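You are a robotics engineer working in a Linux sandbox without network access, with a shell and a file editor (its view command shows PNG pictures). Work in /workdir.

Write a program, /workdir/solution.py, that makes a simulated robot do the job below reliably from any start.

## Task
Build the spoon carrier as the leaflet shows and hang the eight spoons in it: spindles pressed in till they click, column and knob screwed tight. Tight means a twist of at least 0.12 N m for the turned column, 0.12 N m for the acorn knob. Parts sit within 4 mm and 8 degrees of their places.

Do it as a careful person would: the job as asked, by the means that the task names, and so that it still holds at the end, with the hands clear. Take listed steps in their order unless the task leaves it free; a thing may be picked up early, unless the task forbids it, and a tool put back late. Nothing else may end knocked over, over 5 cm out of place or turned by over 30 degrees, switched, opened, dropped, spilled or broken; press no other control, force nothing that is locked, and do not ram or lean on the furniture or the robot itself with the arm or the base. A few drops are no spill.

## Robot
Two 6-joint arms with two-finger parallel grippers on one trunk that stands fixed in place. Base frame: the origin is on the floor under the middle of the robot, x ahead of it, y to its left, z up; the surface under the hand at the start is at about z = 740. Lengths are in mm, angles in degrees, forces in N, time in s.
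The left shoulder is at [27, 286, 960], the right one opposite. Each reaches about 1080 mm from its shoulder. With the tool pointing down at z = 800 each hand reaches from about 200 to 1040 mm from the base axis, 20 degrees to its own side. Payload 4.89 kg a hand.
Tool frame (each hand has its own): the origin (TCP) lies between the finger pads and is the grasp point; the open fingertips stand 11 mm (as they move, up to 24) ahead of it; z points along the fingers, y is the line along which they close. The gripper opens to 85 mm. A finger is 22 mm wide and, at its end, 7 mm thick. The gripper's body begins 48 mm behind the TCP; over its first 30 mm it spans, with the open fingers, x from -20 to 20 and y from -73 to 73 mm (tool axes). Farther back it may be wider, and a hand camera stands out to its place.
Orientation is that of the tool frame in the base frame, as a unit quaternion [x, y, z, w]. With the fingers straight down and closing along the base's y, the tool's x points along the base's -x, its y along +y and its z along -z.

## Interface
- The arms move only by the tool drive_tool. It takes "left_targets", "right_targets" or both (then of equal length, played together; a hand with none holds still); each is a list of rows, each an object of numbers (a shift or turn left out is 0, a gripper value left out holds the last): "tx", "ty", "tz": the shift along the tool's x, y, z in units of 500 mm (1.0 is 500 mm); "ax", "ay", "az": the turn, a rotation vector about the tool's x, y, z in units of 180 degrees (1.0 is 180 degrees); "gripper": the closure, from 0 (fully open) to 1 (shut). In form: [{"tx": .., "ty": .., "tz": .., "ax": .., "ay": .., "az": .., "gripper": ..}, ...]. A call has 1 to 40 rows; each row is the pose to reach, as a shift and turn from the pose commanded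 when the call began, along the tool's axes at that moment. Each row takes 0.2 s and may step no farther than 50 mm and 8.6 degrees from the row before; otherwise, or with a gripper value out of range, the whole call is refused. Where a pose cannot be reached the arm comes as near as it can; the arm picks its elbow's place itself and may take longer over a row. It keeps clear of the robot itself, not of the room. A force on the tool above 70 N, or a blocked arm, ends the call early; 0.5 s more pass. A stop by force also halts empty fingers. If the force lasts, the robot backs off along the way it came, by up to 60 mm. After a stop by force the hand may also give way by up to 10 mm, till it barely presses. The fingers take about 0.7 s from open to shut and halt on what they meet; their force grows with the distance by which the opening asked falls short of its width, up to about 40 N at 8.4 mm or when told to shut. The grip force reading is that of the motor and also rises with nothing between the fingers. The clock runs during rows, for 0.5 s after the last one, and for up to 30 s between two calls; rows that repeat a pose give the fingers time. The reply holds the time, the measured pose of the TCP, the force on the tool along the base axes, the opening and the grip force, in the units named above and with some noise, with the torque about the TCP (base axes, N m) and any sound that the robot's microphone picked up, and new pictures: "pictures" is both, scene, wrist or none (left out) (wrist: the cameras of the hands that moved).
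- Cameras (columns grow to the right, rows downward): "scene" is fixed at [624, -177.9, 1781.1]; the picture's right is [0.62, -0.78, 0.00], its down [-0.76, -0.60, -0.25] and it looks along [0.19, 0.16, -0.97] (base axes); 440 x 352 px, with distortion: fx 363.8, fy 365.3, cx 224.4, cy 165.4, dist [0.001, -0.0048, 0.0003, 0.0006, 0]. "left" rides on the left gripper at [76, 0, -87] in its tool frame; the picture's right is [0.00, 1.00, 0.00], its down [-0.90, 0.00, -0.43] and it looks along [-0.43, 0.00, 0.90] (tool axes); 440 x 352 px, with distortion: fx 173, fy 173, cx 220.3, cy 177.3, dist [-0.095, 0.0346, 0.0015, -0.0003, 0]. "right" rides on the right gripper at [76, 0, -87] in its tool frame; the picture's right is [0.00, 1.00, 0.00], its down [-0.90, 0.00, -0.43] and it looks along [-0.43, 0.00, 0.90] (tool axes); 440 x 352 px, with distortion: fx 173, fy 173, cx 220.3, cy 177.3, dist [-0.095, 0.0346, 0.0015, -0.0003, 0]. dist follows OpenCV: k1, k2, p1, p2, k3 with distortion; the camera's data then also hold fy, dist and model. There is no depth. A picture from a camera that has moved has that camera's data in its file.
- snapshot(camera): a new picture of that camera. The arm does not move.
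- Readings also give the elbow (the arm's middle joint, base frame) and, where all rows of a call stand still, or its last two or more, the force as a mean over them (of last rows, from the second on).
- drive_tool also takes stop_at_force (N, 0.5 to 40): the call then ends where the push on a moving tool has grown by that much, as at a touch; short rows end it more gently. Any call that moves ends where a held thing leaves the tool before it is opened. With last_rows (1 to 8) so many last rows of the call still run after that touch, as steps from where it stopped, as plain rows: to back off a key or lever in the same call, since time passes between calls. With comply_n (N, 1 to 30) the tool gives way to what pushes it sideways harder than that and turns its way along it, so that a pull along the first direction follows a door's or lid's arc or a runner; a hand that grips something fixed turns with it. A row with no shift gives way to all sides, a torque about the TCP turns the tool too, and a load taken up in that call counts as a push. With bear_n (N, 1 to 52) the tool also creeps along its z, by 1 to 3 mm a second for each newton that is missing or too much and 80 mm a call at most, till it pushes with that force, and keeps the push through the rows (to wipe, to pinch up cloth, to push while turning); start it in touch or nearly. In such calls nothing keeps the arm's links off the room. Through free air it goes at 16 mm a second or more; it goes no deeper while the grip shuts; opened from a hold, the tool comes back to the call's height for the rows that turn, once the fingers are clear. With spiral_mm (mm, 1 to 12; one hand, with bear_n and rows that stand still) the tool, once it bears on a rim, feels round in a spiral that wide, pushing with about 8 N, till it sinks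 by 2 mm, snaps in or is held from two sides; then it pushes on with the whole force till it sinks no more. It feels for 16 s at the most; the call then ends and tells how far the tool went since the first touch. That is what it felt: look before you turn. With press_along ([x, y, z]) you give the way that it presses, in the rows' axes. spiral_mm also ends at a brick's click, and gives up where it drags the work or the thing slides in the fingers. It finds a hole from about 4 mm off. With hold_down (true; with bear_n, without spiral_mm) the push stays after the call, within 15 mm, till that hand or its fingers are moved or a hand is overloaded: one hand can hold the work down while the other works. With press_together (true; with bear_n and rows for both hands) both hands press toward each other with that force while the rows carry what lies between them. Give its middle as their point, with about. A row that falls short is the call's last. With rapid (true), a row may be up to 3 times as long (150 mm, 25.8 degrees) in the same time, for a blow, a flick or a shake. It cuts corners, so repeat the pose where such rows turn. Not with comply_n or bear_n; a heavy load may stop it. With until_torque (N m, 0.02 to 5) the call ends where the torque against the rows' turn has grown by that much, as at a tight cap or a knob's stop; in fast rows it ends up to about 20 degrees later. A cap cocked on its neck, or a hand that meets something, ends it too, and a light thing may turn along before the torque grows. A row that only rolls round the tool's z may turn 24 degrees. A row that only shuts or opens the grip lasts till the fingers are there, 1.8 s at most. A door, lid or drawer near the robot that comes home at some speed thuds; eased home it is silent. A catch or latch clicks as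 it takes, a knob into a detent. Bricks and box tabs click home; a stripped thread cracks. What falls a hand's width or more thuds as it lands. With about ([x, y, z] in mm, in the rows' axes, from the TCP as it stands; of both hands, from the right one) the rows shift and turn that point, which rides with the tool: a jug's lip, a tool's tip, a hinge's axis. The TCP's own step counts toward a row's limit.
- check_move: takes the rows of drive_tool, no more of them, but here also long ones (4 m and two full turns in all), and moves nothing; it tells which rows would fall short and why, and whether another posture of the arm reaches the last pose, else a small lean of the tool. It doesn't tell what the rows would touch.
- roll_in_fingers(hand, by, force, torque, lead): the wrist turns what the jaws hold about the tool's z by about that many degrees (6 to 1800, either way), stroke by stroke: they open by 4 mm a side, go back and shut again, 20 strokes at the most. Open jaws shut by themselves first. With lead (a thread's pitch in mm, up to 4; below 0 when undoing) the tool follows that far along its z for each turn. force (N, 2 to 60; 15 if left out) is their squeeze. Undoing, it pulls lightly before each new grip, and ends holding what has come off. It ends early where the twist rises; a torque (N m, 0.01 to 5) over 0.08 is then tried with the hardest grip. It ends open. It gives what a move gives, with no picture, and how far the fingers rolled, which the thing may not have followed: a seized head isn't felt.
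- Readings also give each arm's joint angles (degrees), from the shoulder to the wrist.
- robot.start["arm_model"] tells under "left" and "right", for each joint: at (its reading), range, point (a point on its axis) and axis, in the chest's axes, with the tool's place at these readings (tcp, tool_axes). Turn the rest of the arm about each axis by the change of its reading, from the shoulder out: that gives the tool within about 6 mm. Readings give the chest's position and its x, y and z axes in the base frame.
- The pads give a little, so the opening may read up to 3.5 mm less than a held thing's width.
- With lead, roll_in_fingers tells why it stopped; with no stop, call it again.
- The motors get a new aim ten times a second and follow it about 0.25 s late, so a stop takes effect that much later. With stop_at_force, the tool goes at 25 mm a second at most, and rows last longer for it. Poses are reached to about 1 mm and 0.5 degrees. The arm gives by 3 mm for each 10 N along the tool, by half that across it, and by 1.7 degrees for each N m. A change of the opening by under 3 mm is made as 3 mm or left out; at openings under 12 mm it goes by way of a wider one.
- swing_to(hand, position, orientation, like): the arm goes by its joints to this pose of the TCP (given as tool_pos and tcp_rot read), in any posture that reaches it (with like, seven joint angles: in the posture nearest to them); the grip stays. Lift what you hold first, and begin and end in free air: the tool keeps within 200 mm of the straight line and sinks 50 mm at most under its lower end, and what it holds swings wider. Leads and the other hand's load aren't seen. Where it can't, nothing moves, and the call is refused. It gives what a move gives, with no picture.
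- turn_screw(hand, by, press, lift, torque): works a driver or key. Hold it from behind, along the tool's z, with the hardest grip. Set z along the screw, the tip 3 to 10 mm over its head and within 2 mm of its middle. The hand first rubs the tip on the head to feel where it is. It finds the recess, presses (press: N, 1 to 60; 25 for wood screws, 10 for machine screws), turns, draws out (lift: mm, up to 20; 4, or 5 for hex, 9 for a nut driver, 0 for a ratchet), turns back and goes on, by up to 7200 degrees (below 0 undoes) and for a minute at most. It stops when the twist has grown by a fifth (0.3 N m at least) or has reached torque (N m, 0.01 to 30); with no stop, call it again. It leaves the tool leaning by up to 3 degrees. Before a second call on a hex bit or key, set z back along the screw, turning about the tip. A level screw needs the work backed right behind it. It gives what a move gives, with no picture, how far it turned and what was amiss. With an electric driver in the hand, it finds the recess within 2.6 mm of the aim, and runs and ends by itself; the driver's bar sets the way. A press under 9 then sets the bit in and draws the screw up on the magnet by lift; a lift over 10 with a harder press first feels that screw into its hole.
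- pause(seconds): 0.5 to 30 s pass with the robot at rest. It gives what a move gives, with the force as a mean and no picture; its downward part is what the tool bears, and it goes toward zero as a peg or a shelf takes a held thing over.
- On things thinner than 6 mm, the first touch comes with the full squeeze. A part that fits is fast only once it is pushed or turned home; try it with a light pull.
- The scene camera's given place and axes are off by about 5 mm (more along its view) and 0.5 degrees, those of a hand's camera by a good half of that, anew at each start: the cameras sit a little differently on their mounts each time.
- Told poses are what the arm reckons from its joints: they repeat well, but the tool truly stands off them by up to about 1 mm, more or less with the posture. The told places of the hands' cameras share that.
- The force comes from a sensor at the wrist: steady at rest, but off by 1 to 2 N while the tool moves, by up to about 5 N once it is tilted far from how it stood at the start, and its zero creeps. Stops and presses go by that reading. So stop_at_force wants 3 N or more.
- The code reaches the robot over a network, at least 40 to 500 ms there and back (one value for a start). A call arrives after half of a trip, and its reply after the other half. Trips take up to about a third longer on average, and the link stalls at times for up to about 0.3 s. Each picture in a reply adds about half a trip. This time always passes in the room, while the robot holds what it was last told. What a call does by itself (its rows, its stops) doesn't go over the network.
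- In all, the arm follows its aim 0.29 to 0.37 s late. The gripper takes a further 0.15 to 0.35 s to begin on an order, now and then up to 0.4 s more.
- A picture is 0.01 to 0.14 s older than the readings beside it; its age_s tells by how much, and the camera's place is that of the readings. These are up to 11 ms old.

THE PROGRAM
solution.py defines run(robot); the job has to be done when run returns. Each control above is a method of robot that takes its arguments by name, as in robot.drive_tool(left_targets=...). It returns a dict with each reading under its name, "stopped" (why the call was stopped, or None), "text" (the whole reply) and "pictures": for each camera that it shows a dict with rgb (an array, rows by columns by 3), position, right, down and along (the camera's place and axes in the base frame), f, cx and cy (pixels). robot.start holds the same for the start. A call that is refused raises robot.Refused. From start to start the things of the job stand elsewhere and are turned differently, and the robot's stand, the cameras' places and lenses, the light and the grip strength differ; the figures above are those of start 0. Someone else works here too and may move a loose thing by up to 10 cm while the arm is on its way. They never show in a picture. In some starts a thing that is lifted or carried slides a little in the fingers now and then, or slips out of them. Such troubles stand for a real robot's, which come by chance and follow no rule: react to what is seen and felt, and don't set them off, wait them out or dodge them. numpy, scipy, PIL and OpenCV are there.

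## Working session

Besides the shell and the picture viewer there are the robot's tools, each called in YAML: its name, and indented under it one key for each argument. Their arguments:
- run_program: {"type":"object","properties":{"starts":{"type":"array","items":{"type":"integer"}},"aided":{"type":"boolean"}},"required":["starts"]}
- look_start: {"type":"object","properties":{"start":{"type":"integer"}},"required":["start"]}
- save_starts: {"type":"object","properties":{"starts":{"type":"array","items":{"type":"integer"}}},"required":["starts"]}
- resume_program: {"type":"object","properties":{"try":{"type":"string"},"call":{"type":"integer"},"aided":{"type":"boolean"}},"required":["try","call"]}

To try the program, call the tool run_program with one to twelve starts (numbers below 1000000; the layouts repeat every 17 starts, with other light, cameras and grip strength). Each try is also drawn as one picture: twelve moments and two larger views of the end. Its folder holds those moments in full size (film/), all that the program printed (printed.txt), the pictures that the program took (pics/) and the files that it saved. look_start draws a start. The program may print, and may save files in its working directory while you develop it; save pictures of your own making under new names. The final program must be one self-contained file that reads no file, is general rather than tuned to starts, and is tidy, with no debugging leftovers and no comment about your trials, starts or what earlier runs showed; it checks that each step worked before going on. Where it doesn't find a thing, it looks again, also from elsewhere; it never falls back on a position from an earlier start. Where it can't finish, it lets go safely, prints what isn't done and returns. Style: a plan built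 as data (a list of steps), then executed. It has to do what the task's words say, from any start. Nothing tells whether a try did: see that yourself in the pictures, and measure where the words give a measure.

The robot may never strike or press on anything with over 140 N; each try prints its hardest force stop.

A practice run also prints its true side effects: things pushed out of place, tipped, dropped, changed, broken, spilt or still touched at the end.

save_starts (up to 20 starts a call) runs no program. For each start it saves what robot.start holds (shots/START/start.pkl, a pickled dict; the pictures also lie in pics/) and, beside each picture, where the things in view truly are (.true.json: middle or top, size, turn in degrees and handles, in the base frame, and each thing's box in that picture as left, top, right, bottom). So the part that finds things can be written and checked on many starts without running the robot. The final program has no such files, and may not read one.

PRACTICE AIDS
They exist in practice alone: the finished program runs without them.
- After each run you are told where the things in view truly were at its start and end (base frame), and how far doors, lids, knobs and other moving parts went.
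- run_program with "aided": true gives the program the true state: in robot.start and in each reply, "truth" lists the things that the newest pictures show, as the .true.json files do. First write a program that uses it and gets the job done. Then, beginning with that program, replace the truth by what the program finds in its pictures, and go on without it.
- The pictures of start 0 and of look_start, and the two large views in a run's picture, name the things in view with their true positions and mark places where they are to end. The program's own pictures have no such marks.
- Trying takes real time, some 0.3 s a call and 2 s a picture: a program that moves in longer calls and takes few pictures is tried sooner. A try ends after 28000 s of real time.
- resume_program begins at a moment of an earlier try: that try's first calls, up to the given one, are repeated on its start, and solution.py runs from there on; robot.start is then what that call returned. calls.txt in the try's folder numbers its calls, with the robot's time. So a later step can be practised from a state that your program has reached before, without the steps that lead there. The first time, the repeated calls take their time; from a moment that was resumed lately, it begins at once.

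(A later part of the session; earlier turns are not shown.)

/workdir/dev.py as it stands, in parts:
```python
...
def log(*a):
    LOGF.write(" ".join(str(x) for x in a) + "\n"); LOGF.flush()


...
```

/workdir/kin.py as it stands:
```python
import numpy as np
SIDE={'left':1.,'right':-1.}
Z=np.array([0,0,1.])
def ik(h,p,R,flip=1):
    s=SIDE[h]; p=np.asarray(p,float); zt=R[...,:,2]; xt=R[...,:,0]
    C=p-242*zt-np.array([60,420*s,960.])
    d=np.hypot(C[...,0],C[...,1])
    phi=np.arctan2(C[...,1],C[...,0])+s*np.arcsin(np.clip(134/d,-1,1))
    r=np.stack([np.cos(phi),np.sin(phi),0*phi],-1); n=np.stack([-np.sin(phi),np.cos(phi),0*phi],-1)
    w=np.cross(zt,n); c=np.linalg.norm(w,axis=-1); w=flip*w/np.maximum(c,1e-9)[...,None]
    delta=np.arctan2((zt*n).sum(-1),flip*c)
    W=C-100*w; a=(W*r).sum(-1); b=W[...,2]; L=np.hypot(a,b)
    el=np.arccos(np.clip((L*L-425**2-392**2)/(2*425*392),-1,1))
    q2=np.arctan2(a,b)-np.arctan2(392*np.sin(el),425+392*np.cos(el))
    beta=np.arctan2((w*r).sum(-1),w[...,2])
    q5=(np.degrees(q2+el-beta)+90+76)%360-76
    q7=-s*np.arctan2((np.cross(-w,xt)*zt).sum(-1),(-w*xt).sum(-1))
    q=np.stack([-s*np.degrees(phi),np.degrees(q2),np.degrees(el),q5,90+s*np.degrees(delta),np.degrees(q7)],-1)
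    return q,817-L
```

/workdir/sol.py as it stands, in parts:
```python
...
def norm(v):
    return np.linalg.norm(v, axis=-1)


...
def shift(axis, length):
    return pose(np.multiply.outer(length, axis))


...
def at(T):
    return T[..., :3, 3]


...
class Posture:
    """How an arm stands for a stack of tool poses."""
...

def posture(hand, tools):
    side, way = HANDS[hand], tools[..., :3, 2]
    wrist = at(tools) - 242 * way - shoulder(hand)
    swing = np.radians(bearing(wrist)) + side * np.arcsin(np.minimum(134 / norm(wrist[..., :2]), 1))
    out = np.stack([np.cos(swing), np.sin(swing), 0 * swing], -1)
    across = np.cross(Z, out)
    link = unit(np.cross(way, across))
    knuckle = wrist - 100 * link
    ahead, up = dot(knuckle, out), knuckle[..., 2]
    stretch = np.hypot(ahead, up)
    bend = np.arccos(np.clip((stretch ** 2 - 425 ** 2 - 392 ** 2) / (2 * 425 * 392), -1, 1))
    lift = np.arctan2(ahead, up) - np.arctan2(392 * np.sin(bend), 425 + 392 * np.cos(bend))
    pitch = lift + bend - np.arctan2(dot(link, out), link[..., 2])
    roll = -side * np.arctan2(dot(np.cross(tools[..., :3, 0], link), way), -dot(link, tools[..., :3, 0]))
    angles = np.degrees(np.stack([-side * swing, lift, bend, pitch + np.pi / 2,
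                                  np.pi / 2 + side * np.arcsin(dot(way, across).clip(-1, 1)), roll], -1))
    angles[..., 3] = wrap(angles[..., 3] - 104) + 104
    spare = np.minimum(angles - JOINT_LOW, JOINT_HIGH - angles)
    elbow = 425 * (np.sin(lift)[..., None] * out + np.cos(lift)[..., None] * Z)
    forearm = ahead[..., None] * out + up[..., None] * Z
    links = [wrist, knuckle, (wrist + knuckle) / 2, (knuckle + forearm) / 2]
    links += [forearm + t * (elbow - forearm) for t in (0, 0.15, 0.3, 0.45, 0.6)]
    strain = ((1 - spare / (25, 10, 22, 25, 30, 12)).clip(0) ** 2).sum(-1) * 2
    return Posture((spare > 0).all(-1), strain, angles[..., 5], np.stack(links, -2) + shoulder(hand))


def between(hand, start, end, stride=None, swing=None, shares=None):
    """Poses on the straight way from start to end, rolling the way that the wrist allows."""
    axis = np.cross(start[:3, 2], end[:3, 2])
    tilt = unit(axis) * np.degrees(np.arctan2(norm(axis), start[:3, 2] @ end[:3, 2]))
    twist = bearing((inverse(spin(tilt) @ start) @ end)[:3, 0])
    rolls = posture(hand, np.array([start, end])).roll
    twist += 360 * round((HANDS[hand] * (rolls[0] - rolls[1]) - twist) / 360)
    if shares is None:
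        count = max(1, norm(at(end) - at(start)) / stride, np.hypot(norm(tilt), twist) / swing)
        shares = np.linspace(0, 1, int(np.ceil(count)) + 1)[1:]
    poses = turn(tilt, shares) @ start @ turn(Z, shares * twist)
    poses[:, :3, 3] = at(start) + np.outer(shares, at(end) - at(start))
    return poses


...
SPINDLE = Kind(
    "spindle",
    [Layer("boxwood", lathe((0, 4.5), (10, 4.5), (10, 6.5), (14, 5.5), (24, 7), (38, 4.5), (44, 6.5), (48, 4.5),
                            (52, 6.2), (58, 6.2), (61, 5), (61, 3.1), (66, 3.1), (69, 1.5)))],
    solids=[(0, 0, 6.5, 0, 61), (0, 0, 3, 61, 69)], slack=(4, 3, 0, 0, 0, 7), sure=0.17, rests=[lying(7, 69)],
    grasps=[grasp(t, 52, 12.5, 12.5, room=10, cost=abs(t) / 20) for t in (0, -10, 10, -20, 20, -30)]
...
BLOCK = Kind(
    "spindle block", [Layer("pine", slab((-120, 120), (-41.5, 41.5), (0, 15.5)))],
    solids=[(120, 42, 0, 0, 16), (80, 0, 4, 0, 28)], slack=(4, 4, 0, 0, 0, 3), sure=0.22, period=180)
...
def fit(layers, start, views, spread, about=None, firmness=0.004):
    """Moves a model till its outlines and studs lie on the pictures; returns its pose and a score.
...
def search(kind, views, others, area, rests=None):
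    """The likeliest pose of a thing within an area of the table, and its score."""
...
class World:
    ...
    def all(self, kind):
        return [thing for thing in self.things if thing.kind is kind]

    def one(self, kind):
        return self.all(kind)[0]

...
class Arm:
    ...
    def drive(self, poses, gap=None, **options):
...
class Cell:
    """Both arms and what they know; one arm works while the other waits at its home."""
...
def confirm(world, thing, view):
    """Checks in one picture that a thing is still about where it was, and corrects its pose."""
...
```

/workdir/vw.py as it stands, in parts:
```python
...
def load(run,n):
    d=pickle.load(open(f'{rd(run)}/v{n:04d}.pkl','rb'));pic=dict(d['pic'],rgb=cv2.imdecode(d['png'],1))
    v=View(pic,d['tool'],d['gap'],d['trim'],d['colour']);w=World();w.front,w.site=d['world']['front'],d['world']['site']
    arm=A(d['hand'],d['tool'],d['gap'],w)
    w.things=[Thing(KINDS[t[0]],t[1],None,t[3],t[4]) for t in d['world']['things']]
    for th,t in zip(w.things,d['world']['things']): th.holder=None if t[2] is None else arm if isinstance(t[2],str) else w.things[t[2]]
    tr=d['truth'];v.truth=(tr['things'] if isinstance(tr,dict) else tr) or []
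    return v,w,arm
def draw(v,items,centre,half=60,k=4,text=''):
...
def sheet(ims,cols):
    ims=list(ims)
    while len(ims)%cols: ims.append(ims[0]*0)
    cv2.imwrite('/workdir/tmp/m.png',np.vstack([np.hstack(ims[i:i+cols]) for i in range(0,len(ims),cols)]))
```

View /workdir/tmp/m.png

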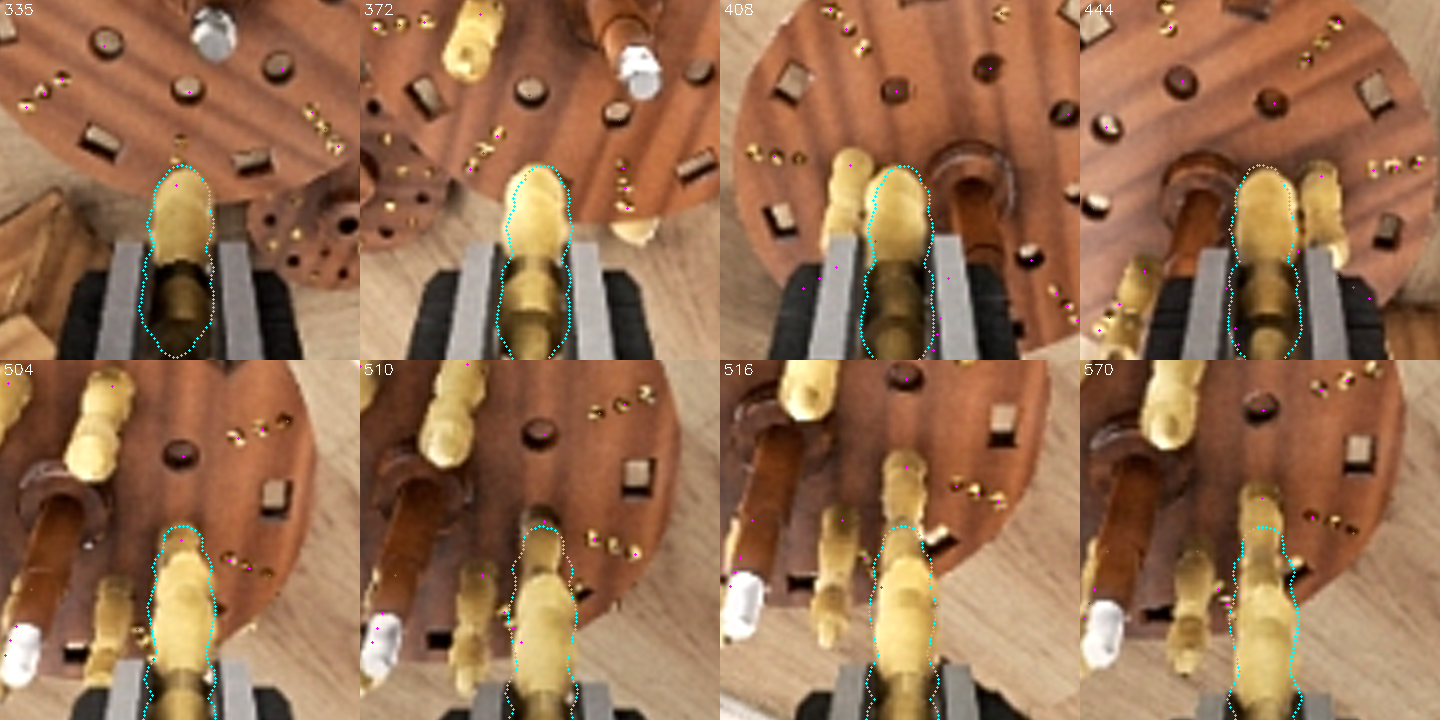

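```bash
cd /workdir && grep -B12 -A3 "slipped" runs/025_start36/log.txt | cut -c1-200; for s in 35 39 43 48; do echo == $s; sed '/roll_/,$d' runs/025_start$s/log.txt | grep -vE "^  " | cut -c1-150; done
```

```text
  26 look
CONFIRM foot [0.56] moved [-0.4  0.6  0. ] 0.0deg err [-1.   1.2  0. ] tilt 0/0
  27 61s r drive 2  [ 711.1 -193.5  819.9] lean0 F [-0.2 -0.1  0.9] Tz0.02 gap 60.4
  28 64s r drive 11 {'stop_at_force': 7} [ 710.3 -192.2  781.1] lean0 F [ 0.  -0.4  1.1] Tz0.02 gap 60.4
  29 66s r drive 1  [ 711.1 -193.7  783.4] lean0 F [-0.3 -1.6  4.8] Tz0.18 gap 39.1
  30 68s r drive 4  [ 710.8 -192.6  820.4] lean0 F [-0.4 -0.4 -6.9] Tz-0.01 gap 39.1
  31 look
GAUGE foot [0.52, 0.52] moved [-0.4  1.5 -0.5] 1.1deg err [-0.5  0.9 -0.5] tilt 1/0
  32 70s r drive 7  [691.8  23.3 825. ] lean1 F [-0.2 -0.9  0.4] Tz0.01 gap 29.2 STOP stopped in row 7 (right hand): the held thing left the tool; the commanded pose is now the measured one
  33 look
GAUGE foot [0.01, 0.02] moved [0. 0. 0.] 0.0deg err [-10.1  77.4  41.1] tilt 0/0
  34 72s r drive 2  [693.2  23.  824. ] lean1 F [-0.5 -0.8  1.1] Tz0.01 gap 0.0
TROUBLE the foot slipped out of the fingers < set_foot carry place line arrive drive call
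  35 73s r drive 4  [729.2  59.6 858.5] lean3 F [ 0.2 -0.5  0.5] Tz0.00 gap 85.2
  36 look
  37 75s r drive 6  [705.4  97.3 840.5] lean31 F [1.4 0.3 0.6] Tz-0.09 gap 85.2
== 35
STEP 0 find the parts call 0 cpu 0
STEP 1 set the foot where both hands reach it call 20 cpu 12
FIND foot 0.56 moved [0.8 0.3 0. ] 0.0deg err [0.1 0.7 0. ] tilt 0/0
PICK foot right grasp 0 [844.1 -56.3 766. ] -> [692. -16. 740.] None
CONFIRM foot [0.57] moved [-0.8  1.4  0. ] 0.0deg err [-0.7  2.1  0. ] tilt 0/0
GAUGE foot [0.51, 0.52] moved [ 0.1  1.  -1.1] 0.3deg err [ 0.4  1.6 -1.3] tilt 0/0
GAUGE foot [0.51, 0.51] moved [ 0.5  0.3 -0.6] 0.1deg err [ 0.4  1.9 -1.1] tilt 0/0
LOWER left -1.6
STEP 2 screw the column tight onto the foot call 38 cpu 13
FIND foot 0.5 moved [ 0.  -1.6  0. ] 15.3deg err [0.4 0.1 0. ] tilt 0/0
FIND column 0.46 moved [0.3 0.7 1.4] 0.3deg err [0.7 0.7 1. ] tilt 90/90
PICK column left grasp 2 [925.7 119.7 756. ] -> [692.4 -17.9 781. ] foot
CONFIRM column [0.46] moved [-0.3 -1.6  0. ] 0.2deg err [ 0.4 -0.8  1. ] tilt 90/90
GAUGE column [0.42, 0.42] moved [-0.2  0.3 -1.7] 1.5deg err [ 0.4 -0.9 -1. ] tilt 91/90
GAUGE column [0.42, 0.47] moved [ 1.8 -1.5  0.5] 0.8deg err [ 2.7 -2.   0.6] tilt 1/1
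LOWER left 0.7
CONFIRM foot [0.3] moved [-0.1 -0.6  0. ] 0.0deg err [ 0.4 -0.5  0. ] tilt 0/0
== 39
STEP 0 find the parts call 0 cpu 0
STEP 1 set the foot where both hands reach it call 20 cpu 10
FIND small wheel 0.98 moved [-1.3 -0.1  0. ] 0.5deg err [-0.4  0.4  0. ] tilt 0/0 dyaw 0.2
PICK small wheel right grasp 0 [762.6   3.4 751. ] -> [ 695. -325.  740.] None
CONFIRM small wheel [1.02] moved [-0.6  1.   0. ] 0.1deg err [-1.   1.3  0. ] tilt 0/0 dyaw 0.1
GAUGE small wheel [0.93, 0.93] moved [-0.4  1.1  0.5] 0.8deg err [-1.2  0.8  0.8] tilt 1/0 dyaw 0.4
GAUGE small wheel [0.92, 0.92] moved [-0.2  0.5  0.1] 1.3deg err [-1.4  1.4  0.4] tilt 0/1 dyaw -1.3
LOWER left 1.0
FIND foot 0.59 moved [-0.2  0.1  0. ] 0.0deg err [-0.5  1.1  0. ] tilt 0/0
PICK foot right grasp 4 [926.5 -15.9 766. ] -> [692.  16. 740.] None
CONFIRM foot [0.59] moved [-0.1  0.9  0. ] 0.0deg err [-0.6  2.   0. ] tilt 0/0
GAUGE foot [0.49, 0.48] moved [0.1 1.6 0.8] 1.0deg err [-0.   2.1  0.9] tilt 0/0
GAUGE foot [0.5, 0.5] moved [-0.7  0.2 -1.3] 0.6deg err [-0.4  2.1  1. ] tilt 0/0
LOWER left 1.2
STEP 2 screw the column tight onto the foot call 56 cpu 12
FIND foot 0.55 moved [ 2.7 -1.8  0. ] 29.7deg err [2.  0.4 0. ] tilt 0/0
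FIND column 0.47 moved [ 1.6  1.4 -1.5] 0.6deg err [ 1.8 -0.3  0.5] tilt 89/90
PICK column left grasp 9 [913.8 407.7 755.5] -> [695.   14.4 781. ] foot
CONFIRM column [0.49] moved [-0.6  0.7  0. ] 0.1deg err [1.2 0.4 0.5] tilt 89/90
GAUGE column [0.47, 0.48] moved [ 0.9 -0.8  0.5] 1.3deg err [ 1.9 -0.3  1.4] tilt 88/90
GAUGE column [0.35, 0.35] moved [1.1 0.2 0.7] 0.7deg err [ 0.9  0.7 -1.5] tilt 1/2
LOWER left 10.3
GAUGE column [0.33, 0.34] moved [ 0.2 -0.   0.1] 0.5deg err [ 1.5  1.  -0.6] tilt 0/3
LOWER left 10.4
FIND foot 0.28 moved [-1.4  0.3  0. ] 0.0deg err [0.5 0.7 0. ] tilt 0/0
GAUGE column [0.35, 0.35] moved [-0.1  0.3 -0.6] 0.4deg err [ 1.4  0.5 -1. ] tilt 0/2
LOWER left 9.8
LOWER left 9.8
LOWER left 9.7
LOWER left 9.8
LOWER left 10.0
LOWER left 9.8
LOWER left 9.3
LOWER left 9.8
LOWER left 10.0
LOWER left 9.9
LOWER left 9.8
LOWER left 9.8
LOWER left 9.6
LOWER left -0.1
CONFIRM foot [0.32] moved [ 0.3 -1.   0. ] 0.0deg err [ 0.9 -0.3  0. ] tilt 0/0
== 43
STEP 0 find the parts call 0 cpu 0
STEP 1 set the foot where both hands reach it call 20 cpu 11
FIND column 0.46 moved [0.3 0.5 0.7] 0.4deg err [-0.3 -0.   0.6] tilt 90/90
PICK column left grasp 1 [768.7 145.  755.6] -> [631.5 325.  755. ] None
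CONFIRM column [0.47] moved [-1.  -0.3  0. ] 0.1deg err [-1.3 -0.4  0.6] tilt 90/90
GAUGE column [0.42, 0.42] moved [-0.1  0.1 -2.2] 1.0deg err [-0.4 -0.4 -1.6] tilt 91/90
GAUGE column [0.35, 0.36] moved [ 0.2 -0.1 -0.4] 0.3deg err [-0.4  0.4 -1.7] tilt 90/89
LOWER left -1.5
FIND foot 0.58 moved [-0.7  1.7  0. ] 0.0deg err [-0.9  0.6  0. ] tilt 0/0
PICK foot left grasp 4 [964.1  71.6 766. ] -> [684.  88. 740.] None
CONFIRM foot [0.55] moved [ 1.6 -0.6  0. ] 0.0deg err [0.6 0.1 0. ] tilt 0/0
GAUGE foot [0.43, 0.42] moved [0.3 0.  0.2] 0.5deg err [ 1.2 -0.7  0.2] tilt 0/0
GAUGE foot [0.44, 0.43] moved [ 0.2 -0.1 -0.2] 0.4deg err [ 1.5 -0.4  0.1] tilt 1/0
LOWER left 0.3
STEP 2 screw the column tight onto the foot call 57 cpu 17
FIND foot 0.53 moved [-0.9  0.6  0. ] 14.8deg err [-0. -0.  0.] tilt 0/0
FIND column 0.41 moved [ 1.9 -1.7  1. ] 0.4deg err [1.2 0.5 0.9] tilt 90/90
PICK column left grasp 1 [722.2 323.5 755.9] -> [683.  89. 781.] foot
CONFIRM column [0.39] moved [-1.4 -0.3  0. ] 0.4deg err [-0.1  0.2  0.9] tilt 90/90
GAUGE column [0.31, 0.32] moved [ 0.4  0.4 -0.6] 0.2deg err [0.1 0.6 0.4] tilt 90/90
GAUGE column [0.42, 0.45] moved [ 4.9 -1.7 -0.5] 2.8deg err [ 0.8 -0.8  0.2] tilt 3/3
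LOWER left 0.4
CONFIRM foot [0.29] moved [-0.7  0.1  0. ] 0.0deg err [0.2 0.  0. ] tilt 0/0
== 48
STEP 0 find the parts call 0 cpu 0
STEP 1 set the foot where both hands reach it call 20 cpu 12
FIND knob 0.43 moved [ 1.1 -3.7  0. ] 3.2deg err [2.5 0.  0.3] tilt 90/90
PICK knob right grasp 6 [732.5 101.  753.3] -> [858.4 -13.4 753.3] None
CONFIRM knob [0.39] moved [1.9 0.5 0. ] 0.8deg err [4.4 0.5 0.3] tilt 90/90
GAUGE knob [0.31, 0.34] moved [ 0.6 -0.2 -0. ] 0.9deg err [ 4.   1.3 -0.1] tilt 89/90
GAUGE knob [0.37, 0.38] moved [1.4 0.7 0.1] 2.1deg err [ 4.6 -2.4 -0.1] tilt 88/91
LOWER left 4.1
TROUBLE the right arm didn't arrive: None < attempt set_foot carry place back_off line arrive
FIND foot 0.55 moved [-1.2  0.7  0. ] 0.0deg err [-0.5  0.8  0. ] tilt 0/0
PICK foot left grasp 3 [997.5  -6.2 766. ] -> [684.  96. 740.] None
CONFIRM foot [0.51] moved [ 0.6 -0.5  0. ] 0.0deg err [0.1 0.3 0. ] tilt 0/0
GAUGE foot [0.55, 0.58] moved [-0.4 -0.8 -1.6] 0.1deg err [-0.3  0.1 -1. ] tilt 0/0
GAUGE foot [0.61, 0.62] moved [-0.2 -0.1 -0.9] 0.7deg err [-0.5  0.4 -1.6] tilt 1/0
LOWER left -1.9
STEP 2 screw the column tight onto the foot call 59 cpu 14
FIND foot 0.54 moved [ 0.3 -0.1  0. ] 15.1deg err [-0.   1.1  0. ] tilt 0/0
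FIND column 0.46 moved [-0.2  1.4 -2.7] 0.2deg err [-0.1  1.8  0. ] tilt 90/90
PICK column left grasp 11 [858.9 144.8 755. ] -> [684.   96.1 781. ] foot
CONFIRM column [0.42] moved [ 0.8 -0.8  0. ] 0.1deg err [0.7 1.  0. ] tilt 90/90
GAUGE column [0.45, 0.43] moved [ 0.5  0.4 -0.5] 1.1deg err [ 0.1  0.8 -1.1] tilt 89/90
GAUGE column [0.37, 0.35] moved [ 0.6 -0.2  0.1] 0.8deg err [ 1.8 -0.2 -0.7] tilt 1/1
LOWER left 10.1
GAUGE column [0.37, 0.36] moved [ 0.2 -0.1 -0.1] 0.4deg err [ 2.5  0.2 -1. ] tilt 0/2
LOWER left 10.1
FIND foot 0.28 moved [-0.3 -1.1  0. ] 0.0deg err [-0.4 -0.1  0. ] tilt 0/0
GAUGE column [0.36, 0.35] moved [ 0.4 -0.2  0.2] 0.1deg err [ 2.  -0.2 -0.5] tilt 0/2
LOWER left 10.2
LOWER left 10.3
LOWER left 10.0
LOWER left 10.3
LOWER left 10.3
LOWER left 10.1
LOWER left 8.4
LOWER left 10.2
LOWER left 9.9
LOWER left 10.3
LOWER left 10.4
LOWER left 10.1
LOWER left 10.2
LOWER left -0.4
CONFIRM foot [0.31] moved [-0.2  1.   0. ] 0.0deg err [0.5 0.9 0. ] tilt 0/0
```

```bash
cd /workdir && grep -B8 -A4 "didn't arrive" runs/025_start48/log.txt | cut -c1-200; grep -n "" lib1.py | sed -n 1,200p | cut -c1-220 | head -70
```

```text
  33 look
GAUGE knob [0.37, 0.38] moved [1.4 0.7 0.1] 2.1deg err [ 4.6 -2.4 -0.1] tilt 88/91
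  34 76s r drive 2  [838.6   5.3 808.1] lean33 F [ 0.5 -0.3  1.3] Tz0.02 gap 26.9
  35 77s r drive 3  [837.5   5.6 781.3] lean33 F [ 1.1 -0.4  1.7] Tz-0.01 gap 26.9
  36 80s r drive 12 {'stop_at_force': 4} [840.4   5.6 771.9] lean33 F [ 0.7 -0.2  1.7] Tz0.00 gap 26.9
LOWER left 4.1
  37 82s r drive 1  [840.    5.9 771.4] lean33 F [ 0.7 -0.5  1.6] Tz0.02 gap 43.7
  38 83s r drive 4  [821.6  22.9 801.2] lean33 F [1.1 0.  1.4] Tz-0.04 gap 43.7
TROUBLE the right arm didn't arrive: None < attempt set_foot carry place back_off line arrive
  39 88s r drive 21  [ 443.1 -499.5 1049.2] lean1 F [ 0.9  0.  -0.1] Tz0.00 gap 43.7
  40 90s r drive 2  [ 430.3 -519.7 1060.3] lean0 F [ 0.4  0.5 -0.2] Tz0.00 gap 43.7
  41 94s l drive 19  [973.6  56.5 847.3] lean20 F [-0.1 -0.2  0.5] Tz0.02 gap 85.2
  42 look
1:import numpy as np, cv2, pickle, os, time
2:from scipy.spatial.transform import Rotation as Rot
3:from lib0 import KD,RC,rays,proj,onz,tri,lp,Rx,Ry,Rz,DOWN,CAM,ALONG
4:from kin import ik,SIDE,Z
5:np.set_printoptions(precision=2,suppress=True,linewidth=150)
6:LO=np.array([-168,-93,6,-64,5,-173.]);HI=np.array([168,110,162,271,168,173.])
7:def unit(v): v=np.asarray(v,float); return v/np.linalg.norm(v)
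8:def frame(z,x):
9:    z=unit(z);x=unit(np.asarray(x,float)-z*np.dot(x,z));return np.array([x,np.cross(z,x),z]).T
10:def ok(h,P,R):
11:    q,m=ik(h,P,R); return (m>1)&(q>LO).all(-1)&(q<HI).all(-1)
12:def interp(h,p0,R0,p1,R1,step=45,turn=8):
13:    for k in (0,1,-1):
14:        rv=Rot.from_matrix(R0.T@R1).as_rotvec()
15:        t=np.linspace(0,1,61)
16:        RR=lambda t:R0@(Rot.from_rotvec(t[:,None]*rv)*Rot.from_rotvec(np.outer(t,[0,0,2*np.pi*k]))).as_matrix()
17:        Q=Rot.from_matrix(RR(t)); ang=np.degrees((Q[:-1].inv()*Q[1:]).magnitude().max()*60)
18:        q,m=ik(h,p0+t[:,None]*(p1-p0),RR(t))
19:        if np.abs(np.diff(q[:,5])).max()<100 and np.abs(q[1:,5]).max()<174:
20:            if m.min()<1 or (q[:,:5]<LO[:5]).any() or (q[:,:5]>HI[:5]).any(): raise RuntimeError(f'unreachable {h} {p1} {m.min()} {q.min(0)} {q.max(0)}')
21:            n=int(max(1,np.ceil(np.linalg.norm(p1-p0)/step),np.ceil(ang/turn)))
22:            t=np.arange(1,n+1)/n
23:            return list(zip(p0+t[:,None]*(p1-p0),RR(t)))
24:    raise RuntimeError(f'no roll {q[-1]}')
25:class Bot:
26:    def __init__(s,robot):
27:        s.r=robot; s.last=robot.start; s.cmd={h:s.pose(h) for h in SIDE}; s.t0=time.time()
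28:    def pose(s,h):
29:        return np.array(s.last[h+'_tool_pos']),Rot.from_quat(s.last[h+'_tcp_rot']).as_matrix()
30:    def rep(s,h,what):
31:        L=s.last;q,Q=s.pose(h);p,R=s.cmd[h]
32:        extra=[l for l in L['text'].split('\n') if l.split(':')[0] not in L or 'sound' in l]
33:        extra=[l for l in extra if 'joints allow' not in l]
34:        other={k:v for k,v in L.items() if not k.startswith(('left','right','chest')) and k not in(str(L['stopped']).split(':')[0],'text','pictures','clock','stopped','truth','arm_model')}
35:        print(f"{L['clock']:6.1f} {h[0]} {what}",q,'err',(q-p).round(1),'F',L[h+'_wrist_force'],'T',L[h+'_ft_torque'],'gap',L[h+'_finger_gap'],L[h+'_finger_force'],(L['stopped'] or '').replace('the force on the tool c
36:    def rows(s,h,poses):
37:        p0,R0=s.cmd[h];out=[]
38:        for p,R in poses:
39:            t=R0.T@(p-p0)/500;a=Rot.from_matrix(R0.T@R).as_rotvec()/np.pi
40:            out.append(dict(zip(('tx','ty','tz','ax','ay','az'),map(float,[*t,*a]))))
41:        return out
42:    def play(s,h,poses,gap=None,what='play',**kw):
43:        n=20 if len(poses)>1 and max(np.degrees(Rot.from_matrix(s.cmd[h][1].T@R).magnitude()) for p,R in poses)>170 else 40
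44:        for i in range(0,len(poses),n):
45:            part=poses[i:i+n];rows=s.rows(h,part)
46:            if gap is not None:
47:                for r in rows:r['gripper']=float(np.clip(1-gap/85,0,1))
48:            s.last=s.r.drive_tool(**{h+'_targets':rows},**kw)
49:            s.cmd[h]=part[-1]
50:            s.rep(h,what)
51:            if s.last['stopped'] or 'bear_n' in kw or 'comply_n' in kw:
52:                s.cmd[h]=s.pose(h);break
53:        return s.last
54:    def go(s,h,*wps,step=45,turn=8,hold=1,gap=None,**kw):
55:        p0,R0=s.cmd[h];poses=[]
56:        for w in wps:
57:            p,R=(np.array(w[0],float),w[1]) if len(w)==2 else (np.array(w,float),R0)
58:            poses+=interp(h,p0,R0,p,R,step,turn);p0,R0=p,R
59:        return s.play(h,poses+[poses[-1]]*hold,gap,'go',**kw)
60:    def by(s,h,d,**kw): return s.go(h,s.cmd[h][0]+np.array(d),**kw)
61:    def grip(s,h,gap,n=1,**kw): return s.play(h,[s.cmd[h]]*n,gap,f'grip{gap}',**kw)
62:    def call(s,h,name,**kw):
63:        s.last=getattr(s.r,name)(**kw); s.rep(h,name)
64:        if name!='pause': s.cmd[h]=s.pose(h)
65:        return s.last
66:    def snap(s,c,name):
67:        r=s.r.snapshot(camera=c)
68:        pic=r['pictures'][c]; s.truth=r.get('truth')
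69:        pickle.dump(dict(pic=pic,state={k:v for k,v in s.last.items() if k!='pictures'},truth=r.get('truth')),open(f'{name}.pkl','wb'))
70:        return pic
```

```bash
cd /workdir && cat > u2.py <<'EOF'
from vw import *
import re
src=open('sol.py').read()
i=src.index('def posture');j=src.index('def between')
exec(src[i:j].replace('return Posture(','return angles,Posture(').replace('def posture','def ang'),sol.__dict__)
v,w,a=load('025_start48',33)
for p in ([838.6,5.3,808.1],[837.5,5.6,781.3],[840.4,5.6,771.9],[821.6,22.9,801.2]):
    T=v.tool.copy();T[:3,3]=p;print(sol.ang('right',T[None])[0])
T[:3,3]=[840,5.9,771.4];print(sol.ang('right',T@shift(Z,[-45]))[0],at(T@shift(Z,-45)))
EOF
python u2.py; python - <<'EOF'
import pickle
s=pickle.load(open('/workdir/shots/0/start.pkl','rb'))
print(s['arm_model']['right'])
EOF
```

```text
[[ 27.6  65.   46.  121.3 119.2  69.2]]
[[ 27.7  66.8  46.6 123.7 119.2  69.2]]
[[ 27.6  67.9  45.8 124.  119.2  69.1]]
[[ 29.2  64.9  47.2 121.5 119.5  71. ]]
[[ 29.1  64.5  46.7 120.6 119.4  70.9]] [823.6  22.1 810.1]
{'at': [1.84, 11.83, 0.0, 84.29, 96.13, 89.98, 1.85], 'range': [[-170.0, 170.0], [-95.0, 112.0], [0.0, 0.0], [2.0, 164.0], [-66.0, 273.0], [-170.0, 170.0], [-175.0, 175.0]], 'point': [[60.0, -420.0, 0.0], [55.6, -282.1, 0.0], [55.6, -282.1, 0.0], [146.8, -410.2, 416.0], [536.4, -397.7, 374.2], [532.3, -270.8, 374.2], [632.3, -267.5, 274.2]], 'axis': [[0.0, 0.0, 1.0], [-0.0321, 0.9995, 0.0], [0.0, 0.0, 0.0], [-0.0321, 0.9995, 0.0], [0.0321, -0.9995, 0.0], [-0.9995, -0.0321, -0.0002], [0.0002, 0.0003, -1.0]], 'slides': [False, False, False, False, False, False, False], 'tcp': [632.3, -267.5, 132.2], 'tool_axes': [[-1.0, 0.0002, -0.0002], [0.0002, 1.0, 0.0003], [0.0002, 0.0003, -1.0]]}
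```

```bash
cd /workdir && cat sol.py > solution.py && cat >> solution.py <<'EOF'
def run(robot):
    c=Cell(robot);a=c.arms['right']
    T=a.pose
    a.drive(shift(Z,-np.linspace(2,13,6))@T);print(a.reply['text'])
    a.drive([a.pose]*3);print(a.reply['right_tool_pos'])
    T=a.pose
    a.drive(T@shift(Z,[-15,-30,-45,-45]));print(at(T@shift(Z,-45)),a.reply['right_tool_pos'],a.reply['right_joint angles'],a.reply['text'][:300])
    robot.snapshot(camera='scene')
EOF
```

```text
(no output)
```

resume_program:
  try: "025_start48"
  call: 35

```text
start 48: the program ran to its end; ended at 82 s after 4 calls; force stops 0; side effects: sc finial is still touched; picture: runs/026_start48/film.png
truly, at the start (base frame, mm): round foot middle [998.0, -7.0, 766.0], turned -94.0 degrees; slotted wheel middle [721.0, 444.0, 751.0], turned -132.0 degrees; small wheel middle [737.0, 215.0, 751.0], turned -1.0 degrees; boxwood spoon middle [687.0, -101.0, 829.0], turned -57.0 degrees; boxwood spoon middle [717.0, -149.0, 829.0], turned -57.0 degrees; boxwood spoon middle [747.0, -196.0, 829.0], turned -57.0 degrees; boxwood spoon middle [777.0, -243.0, 829.0], turned -57.0 degrees; boxwood spoon middle [734.0, -71.0, 829.0], turned -57.0 degrees; boxwood spoon middle [764.0, -118.0, 829.0], turned -57.0 degrees; boxwood spoon middle [794.0, -166.0, 829.0], turned -57.0 degrees; boxwood spoon middle [824.0, -213.0, 829.0], turned -57.0 degrees; turned column middle [859.0, 143.0, 755.0], turned -155.0 degrees; acorn knob middle [730.0, 101.0, 753.0], turned -153.0 degrees; turned spindle middle [879.0, 341.0, 781.0], turned -89.0 degrees; turned spindle middle [879.0, 303.0, 781.0], turned -89.0 degrees; turned spindle middle [880.0, 265.0, 781.0], turned -89.0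 degrees
truly, at the end (base frame, mm): round foot middle [998.0, -7.0, 766.0], turned -94.0 degrees; slotted wheel middle [721.0, 444.0, 751.0], turned -132.0 degrees; small wheel middle [737.0, 215.0, 751.0], turned -1.0 degrees; boxwood spoon middle [687.0, -101.0, 829.0], turned -57.0 degrees; boxwood spoon middle [717.0, -149.0, 829.0], turned -57.0 degrees; boxwood spoon middle [747.0, -196.0, 829.0], turned -57.0 degrees; boxwood spoon middle [777.0, -243.0, 829.0], turned -57.0 degrees; boxwood spoon middle [734.0, -71.0, 829.0], turned -57.0 degrees; boxwood spoon middle [764.0, -118.0, 829.0], turned -57.0 degrees; boxwood spoon middle [794.0, -166.0, 829.0], turned -57.0 degrees; boxwood spoon middle [824.0, -213.0, 829.0], turned -57.0 degrees; turned column middle [859.0, 143.0, 755.0], turned -155.0 degrees; acorn knob middle [824.0, 21.0, 791.0], turned -159.0 degrees; turned spindle middle [879.0, 341.0, 781.0], turned -89.0 degrees; turned spindle middle [879.0, 303.0, 781.0], turned -89.0 degrees; turned spindle middle [880.0, 265.0, 781.0], turned -89.0 degrees
clock: 78.8
left_tool_pos: [429.5, 520.1, 1060.7]
left_tcp_rot: [0.002, 1.0, -0.001, -0.001]
left_wrist_force: [0.2, -0.1, 0.2]
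left_ft_torque: [0.01, 0.02, 0.02]
left_finger_gap: 85.2
left_finger_force: 0.1
left_joint angles: [-35.6, -17.5, 0.0, 116.6, 99.1, 90.0, -35.8]
left_elbow: [-40.1, 340.3, 1365.1]
right_tool_pos: [838.5, 5.7, 771.2]
right_tcp_rot: [0.371, 0.885, -0.104, 0.263]
right_wrist_force: [0.4, -0.2, 1.8]
right_ft_torque: [0.15, 0.15, 0.02]
right_finger_gap: 26.9
right_finger_force: 35.6
right_joint angles: [28.1, 68.0, 0.0, 46.8, 125.7, 121.1, 70.5]
right_elbow: [403.9, -228.0, 1119.0]
right joints allow a turn about the tool's z of: [100.0, -240.0]
the right forearm leant on something, up to 14 N
chest position: [-0.1, 0.0, 960.0]
chest axes: [[1.0, 0.0, 0.0003], [0.0, 1.0, 0.0], [-0.0003, 0.0, 1.0]]
[838.5, 5.7, 771.2]
[821.03946891  22.75065989 809.00747084] [820.7, 23.1, 805.8] [29.7, 64.7, 0.0, 47.7, 122.1, 121.4, 72.4] clock: 81.7
left_tool_pos: [429.8, 520.1, 1060.5]
left_tcp_rot: [0.002, 1.0, -0.001, -0.001]
left_wrist_force: [0.3, 0.0, -0.2]
left_ft_torque: [-0.01, 0.04, 0.01]
left_finger_gap: 85.2
left_finger_force: 0.1
left_joint angles: [-35.6, -17.5, 0.0, 116.6, 99.1, 90.0, -35.8]
left_elbow: [-40.1, 340.3,
```

```bash
cd /workdir && ls runs/026_start48/pics runs/026_start48/film; cat > u3.py <<'EOF'
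from vw import *
import json
f=sorted(glob.glob('runs/026_start48/pics/*scene.png'))[-1]
im=cv2.imread(f);s=pickle.load(open('shots/14/start.pkl','rb'))
j=json.load(open(f[:-4]+'.json')) if os.path.exists(f[:-4]+'.json') else None
print(j)
cv2.imwrite('tmp/m.png',cv2.resize(im,None,fx=3,fy=3,interpolation=cv2.INTER_CUBIC))
EOF
python u3.py
```

```text
runs/026_start48/film:
00_0s.png
01_9s.png
02_16s.png
03_24s.png
04_31s.png
05_39s.png
06_64s.png
07_69s.png
08_76s.png
09_82s.png
10_82s.png
11_82s.png

runs/026_start48/pics:
050_scene.json
050_scene.png
{'position': [541.0, 195.3, 1811.7], 'right': [-0.4797, -0.8774, 0.0], 'down': [-0.8378, 0.458, -0.2971], 'along': [0.2607, -0.1425, -0.9548], 'f': 379.3, 'cx': 224.4, 'cy': 165.4, 'fy': 380.8, 'dist': [0.001, -0.0048, 0.0003, 0.0006, 0], 'model': 'radial', 'age_s': 0.098}
```

View /workdir/tmp/m.png

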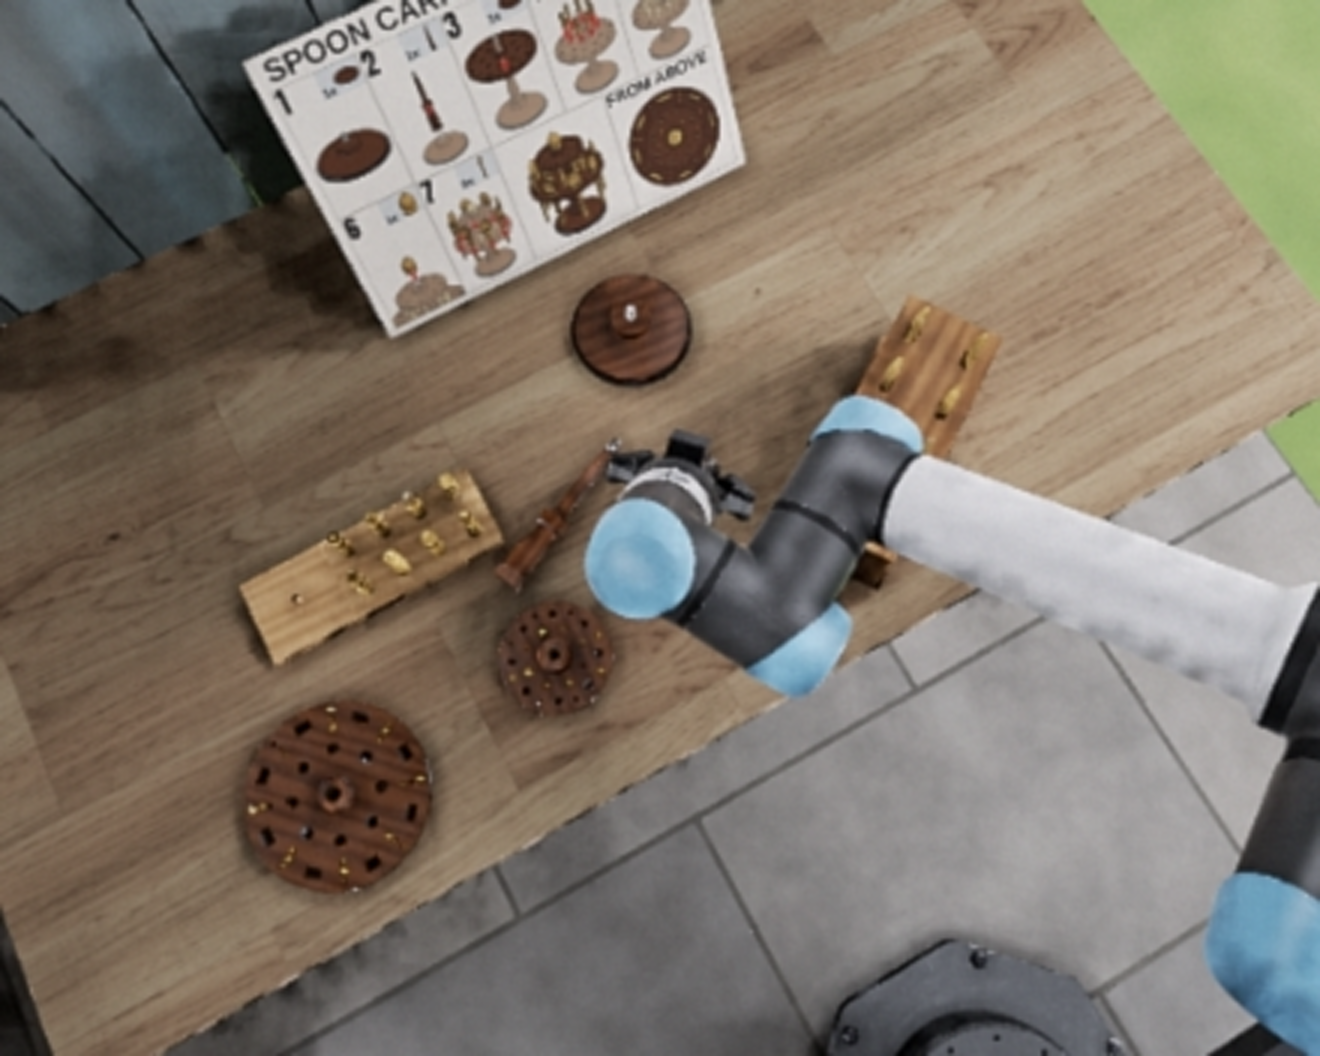

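```bash
cd /workdir && cat > u4.py <<'EOF'
from vw import *
import re
L=open('runs/025_start36/log.txt').read().split('\n');ims=[]
for i,l in enumerate(L):
    if l.startswith('CONFIRM spindle block'):
        n=int(L[i-1].split()[0]);pk=[x for x in L[:i] if x.startswith('PICK')][-1];m=np.array(re.search(r'\[(.*?)\]',pk).group(1).split(),float)
        v,w,a=load('025_start36',n);p=min(w.all(SPINDLE),key=lambda t:norm(t.middle-m))
        confirm(w,w.one(BLOCK),v);b=p.middle
        T,s=fit(SPINDLE.layers,p.pose,[v],(2.5,2.5,0,0,0,0));T2,s2=fit(SPINDLE.layers,p.pose,[v],(2.5,2.5,0,1.5,1.5,0))
        tr=[np.array(t['centre']) for t in v.truth if t['name']=='turned spindle'];t=min(tr,key=lambda c:norm(c-b))
        print(n,'block',b,'own',at(T@SPINDLE.middle),round(s,2),'lean',at(T2@SPINDLE.middle),round(s2,2),'true',t if norm(t-b)<10 else '')
        ims.append(draw(v,[(SPINDLE.layers,T)],b,45,4,n))
sheet(ims,4)
EOF
python u4.py
```

```text
329 block [860.  302.2 781.5] own [860.1 302.8 781.5] 0.33 lean [860.  302.8 781.5] 0.33 true [858. 301. 781.]
347 block [858.4 262.3 781.5] own [855.9 265.  781.5] 0.19 lean [856.9 265.  781.5] 0.23 true 
366 block [864.7 378.5 781.5] own [863.4 378.3 781.5] 0.23 lean [863.4 378.1 781.5] 0.24 true [862. 377. 781.]
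402 block [904.8 376.6 781.5] own [903.7 377.2 781.5] 0.23 lean [903.6 376.9 781.5] 0.25 true 
438 block [864.2 338.9 781.5] own [857.6 341.3 781.5] 0.19 lean [859.9 341.8 781.4] 0.24 true [860. 339. 781.]
462 block [901.2 299.7 781.5] own [901.2 301.  781.5] 0.27 lean [901.3 301.2 781.5] 0.27 true 
480 block [904.2 337.  781.5] own [904.8 338.6 781.5] 0.3 lean [904.3 338.7 781.5] 0.31 true 
498 block [902.1 260.7 781.5] own [898.6 261.8 781.5] 0.29 lean [899.5 261.7 781.5] 0.31 true 
```

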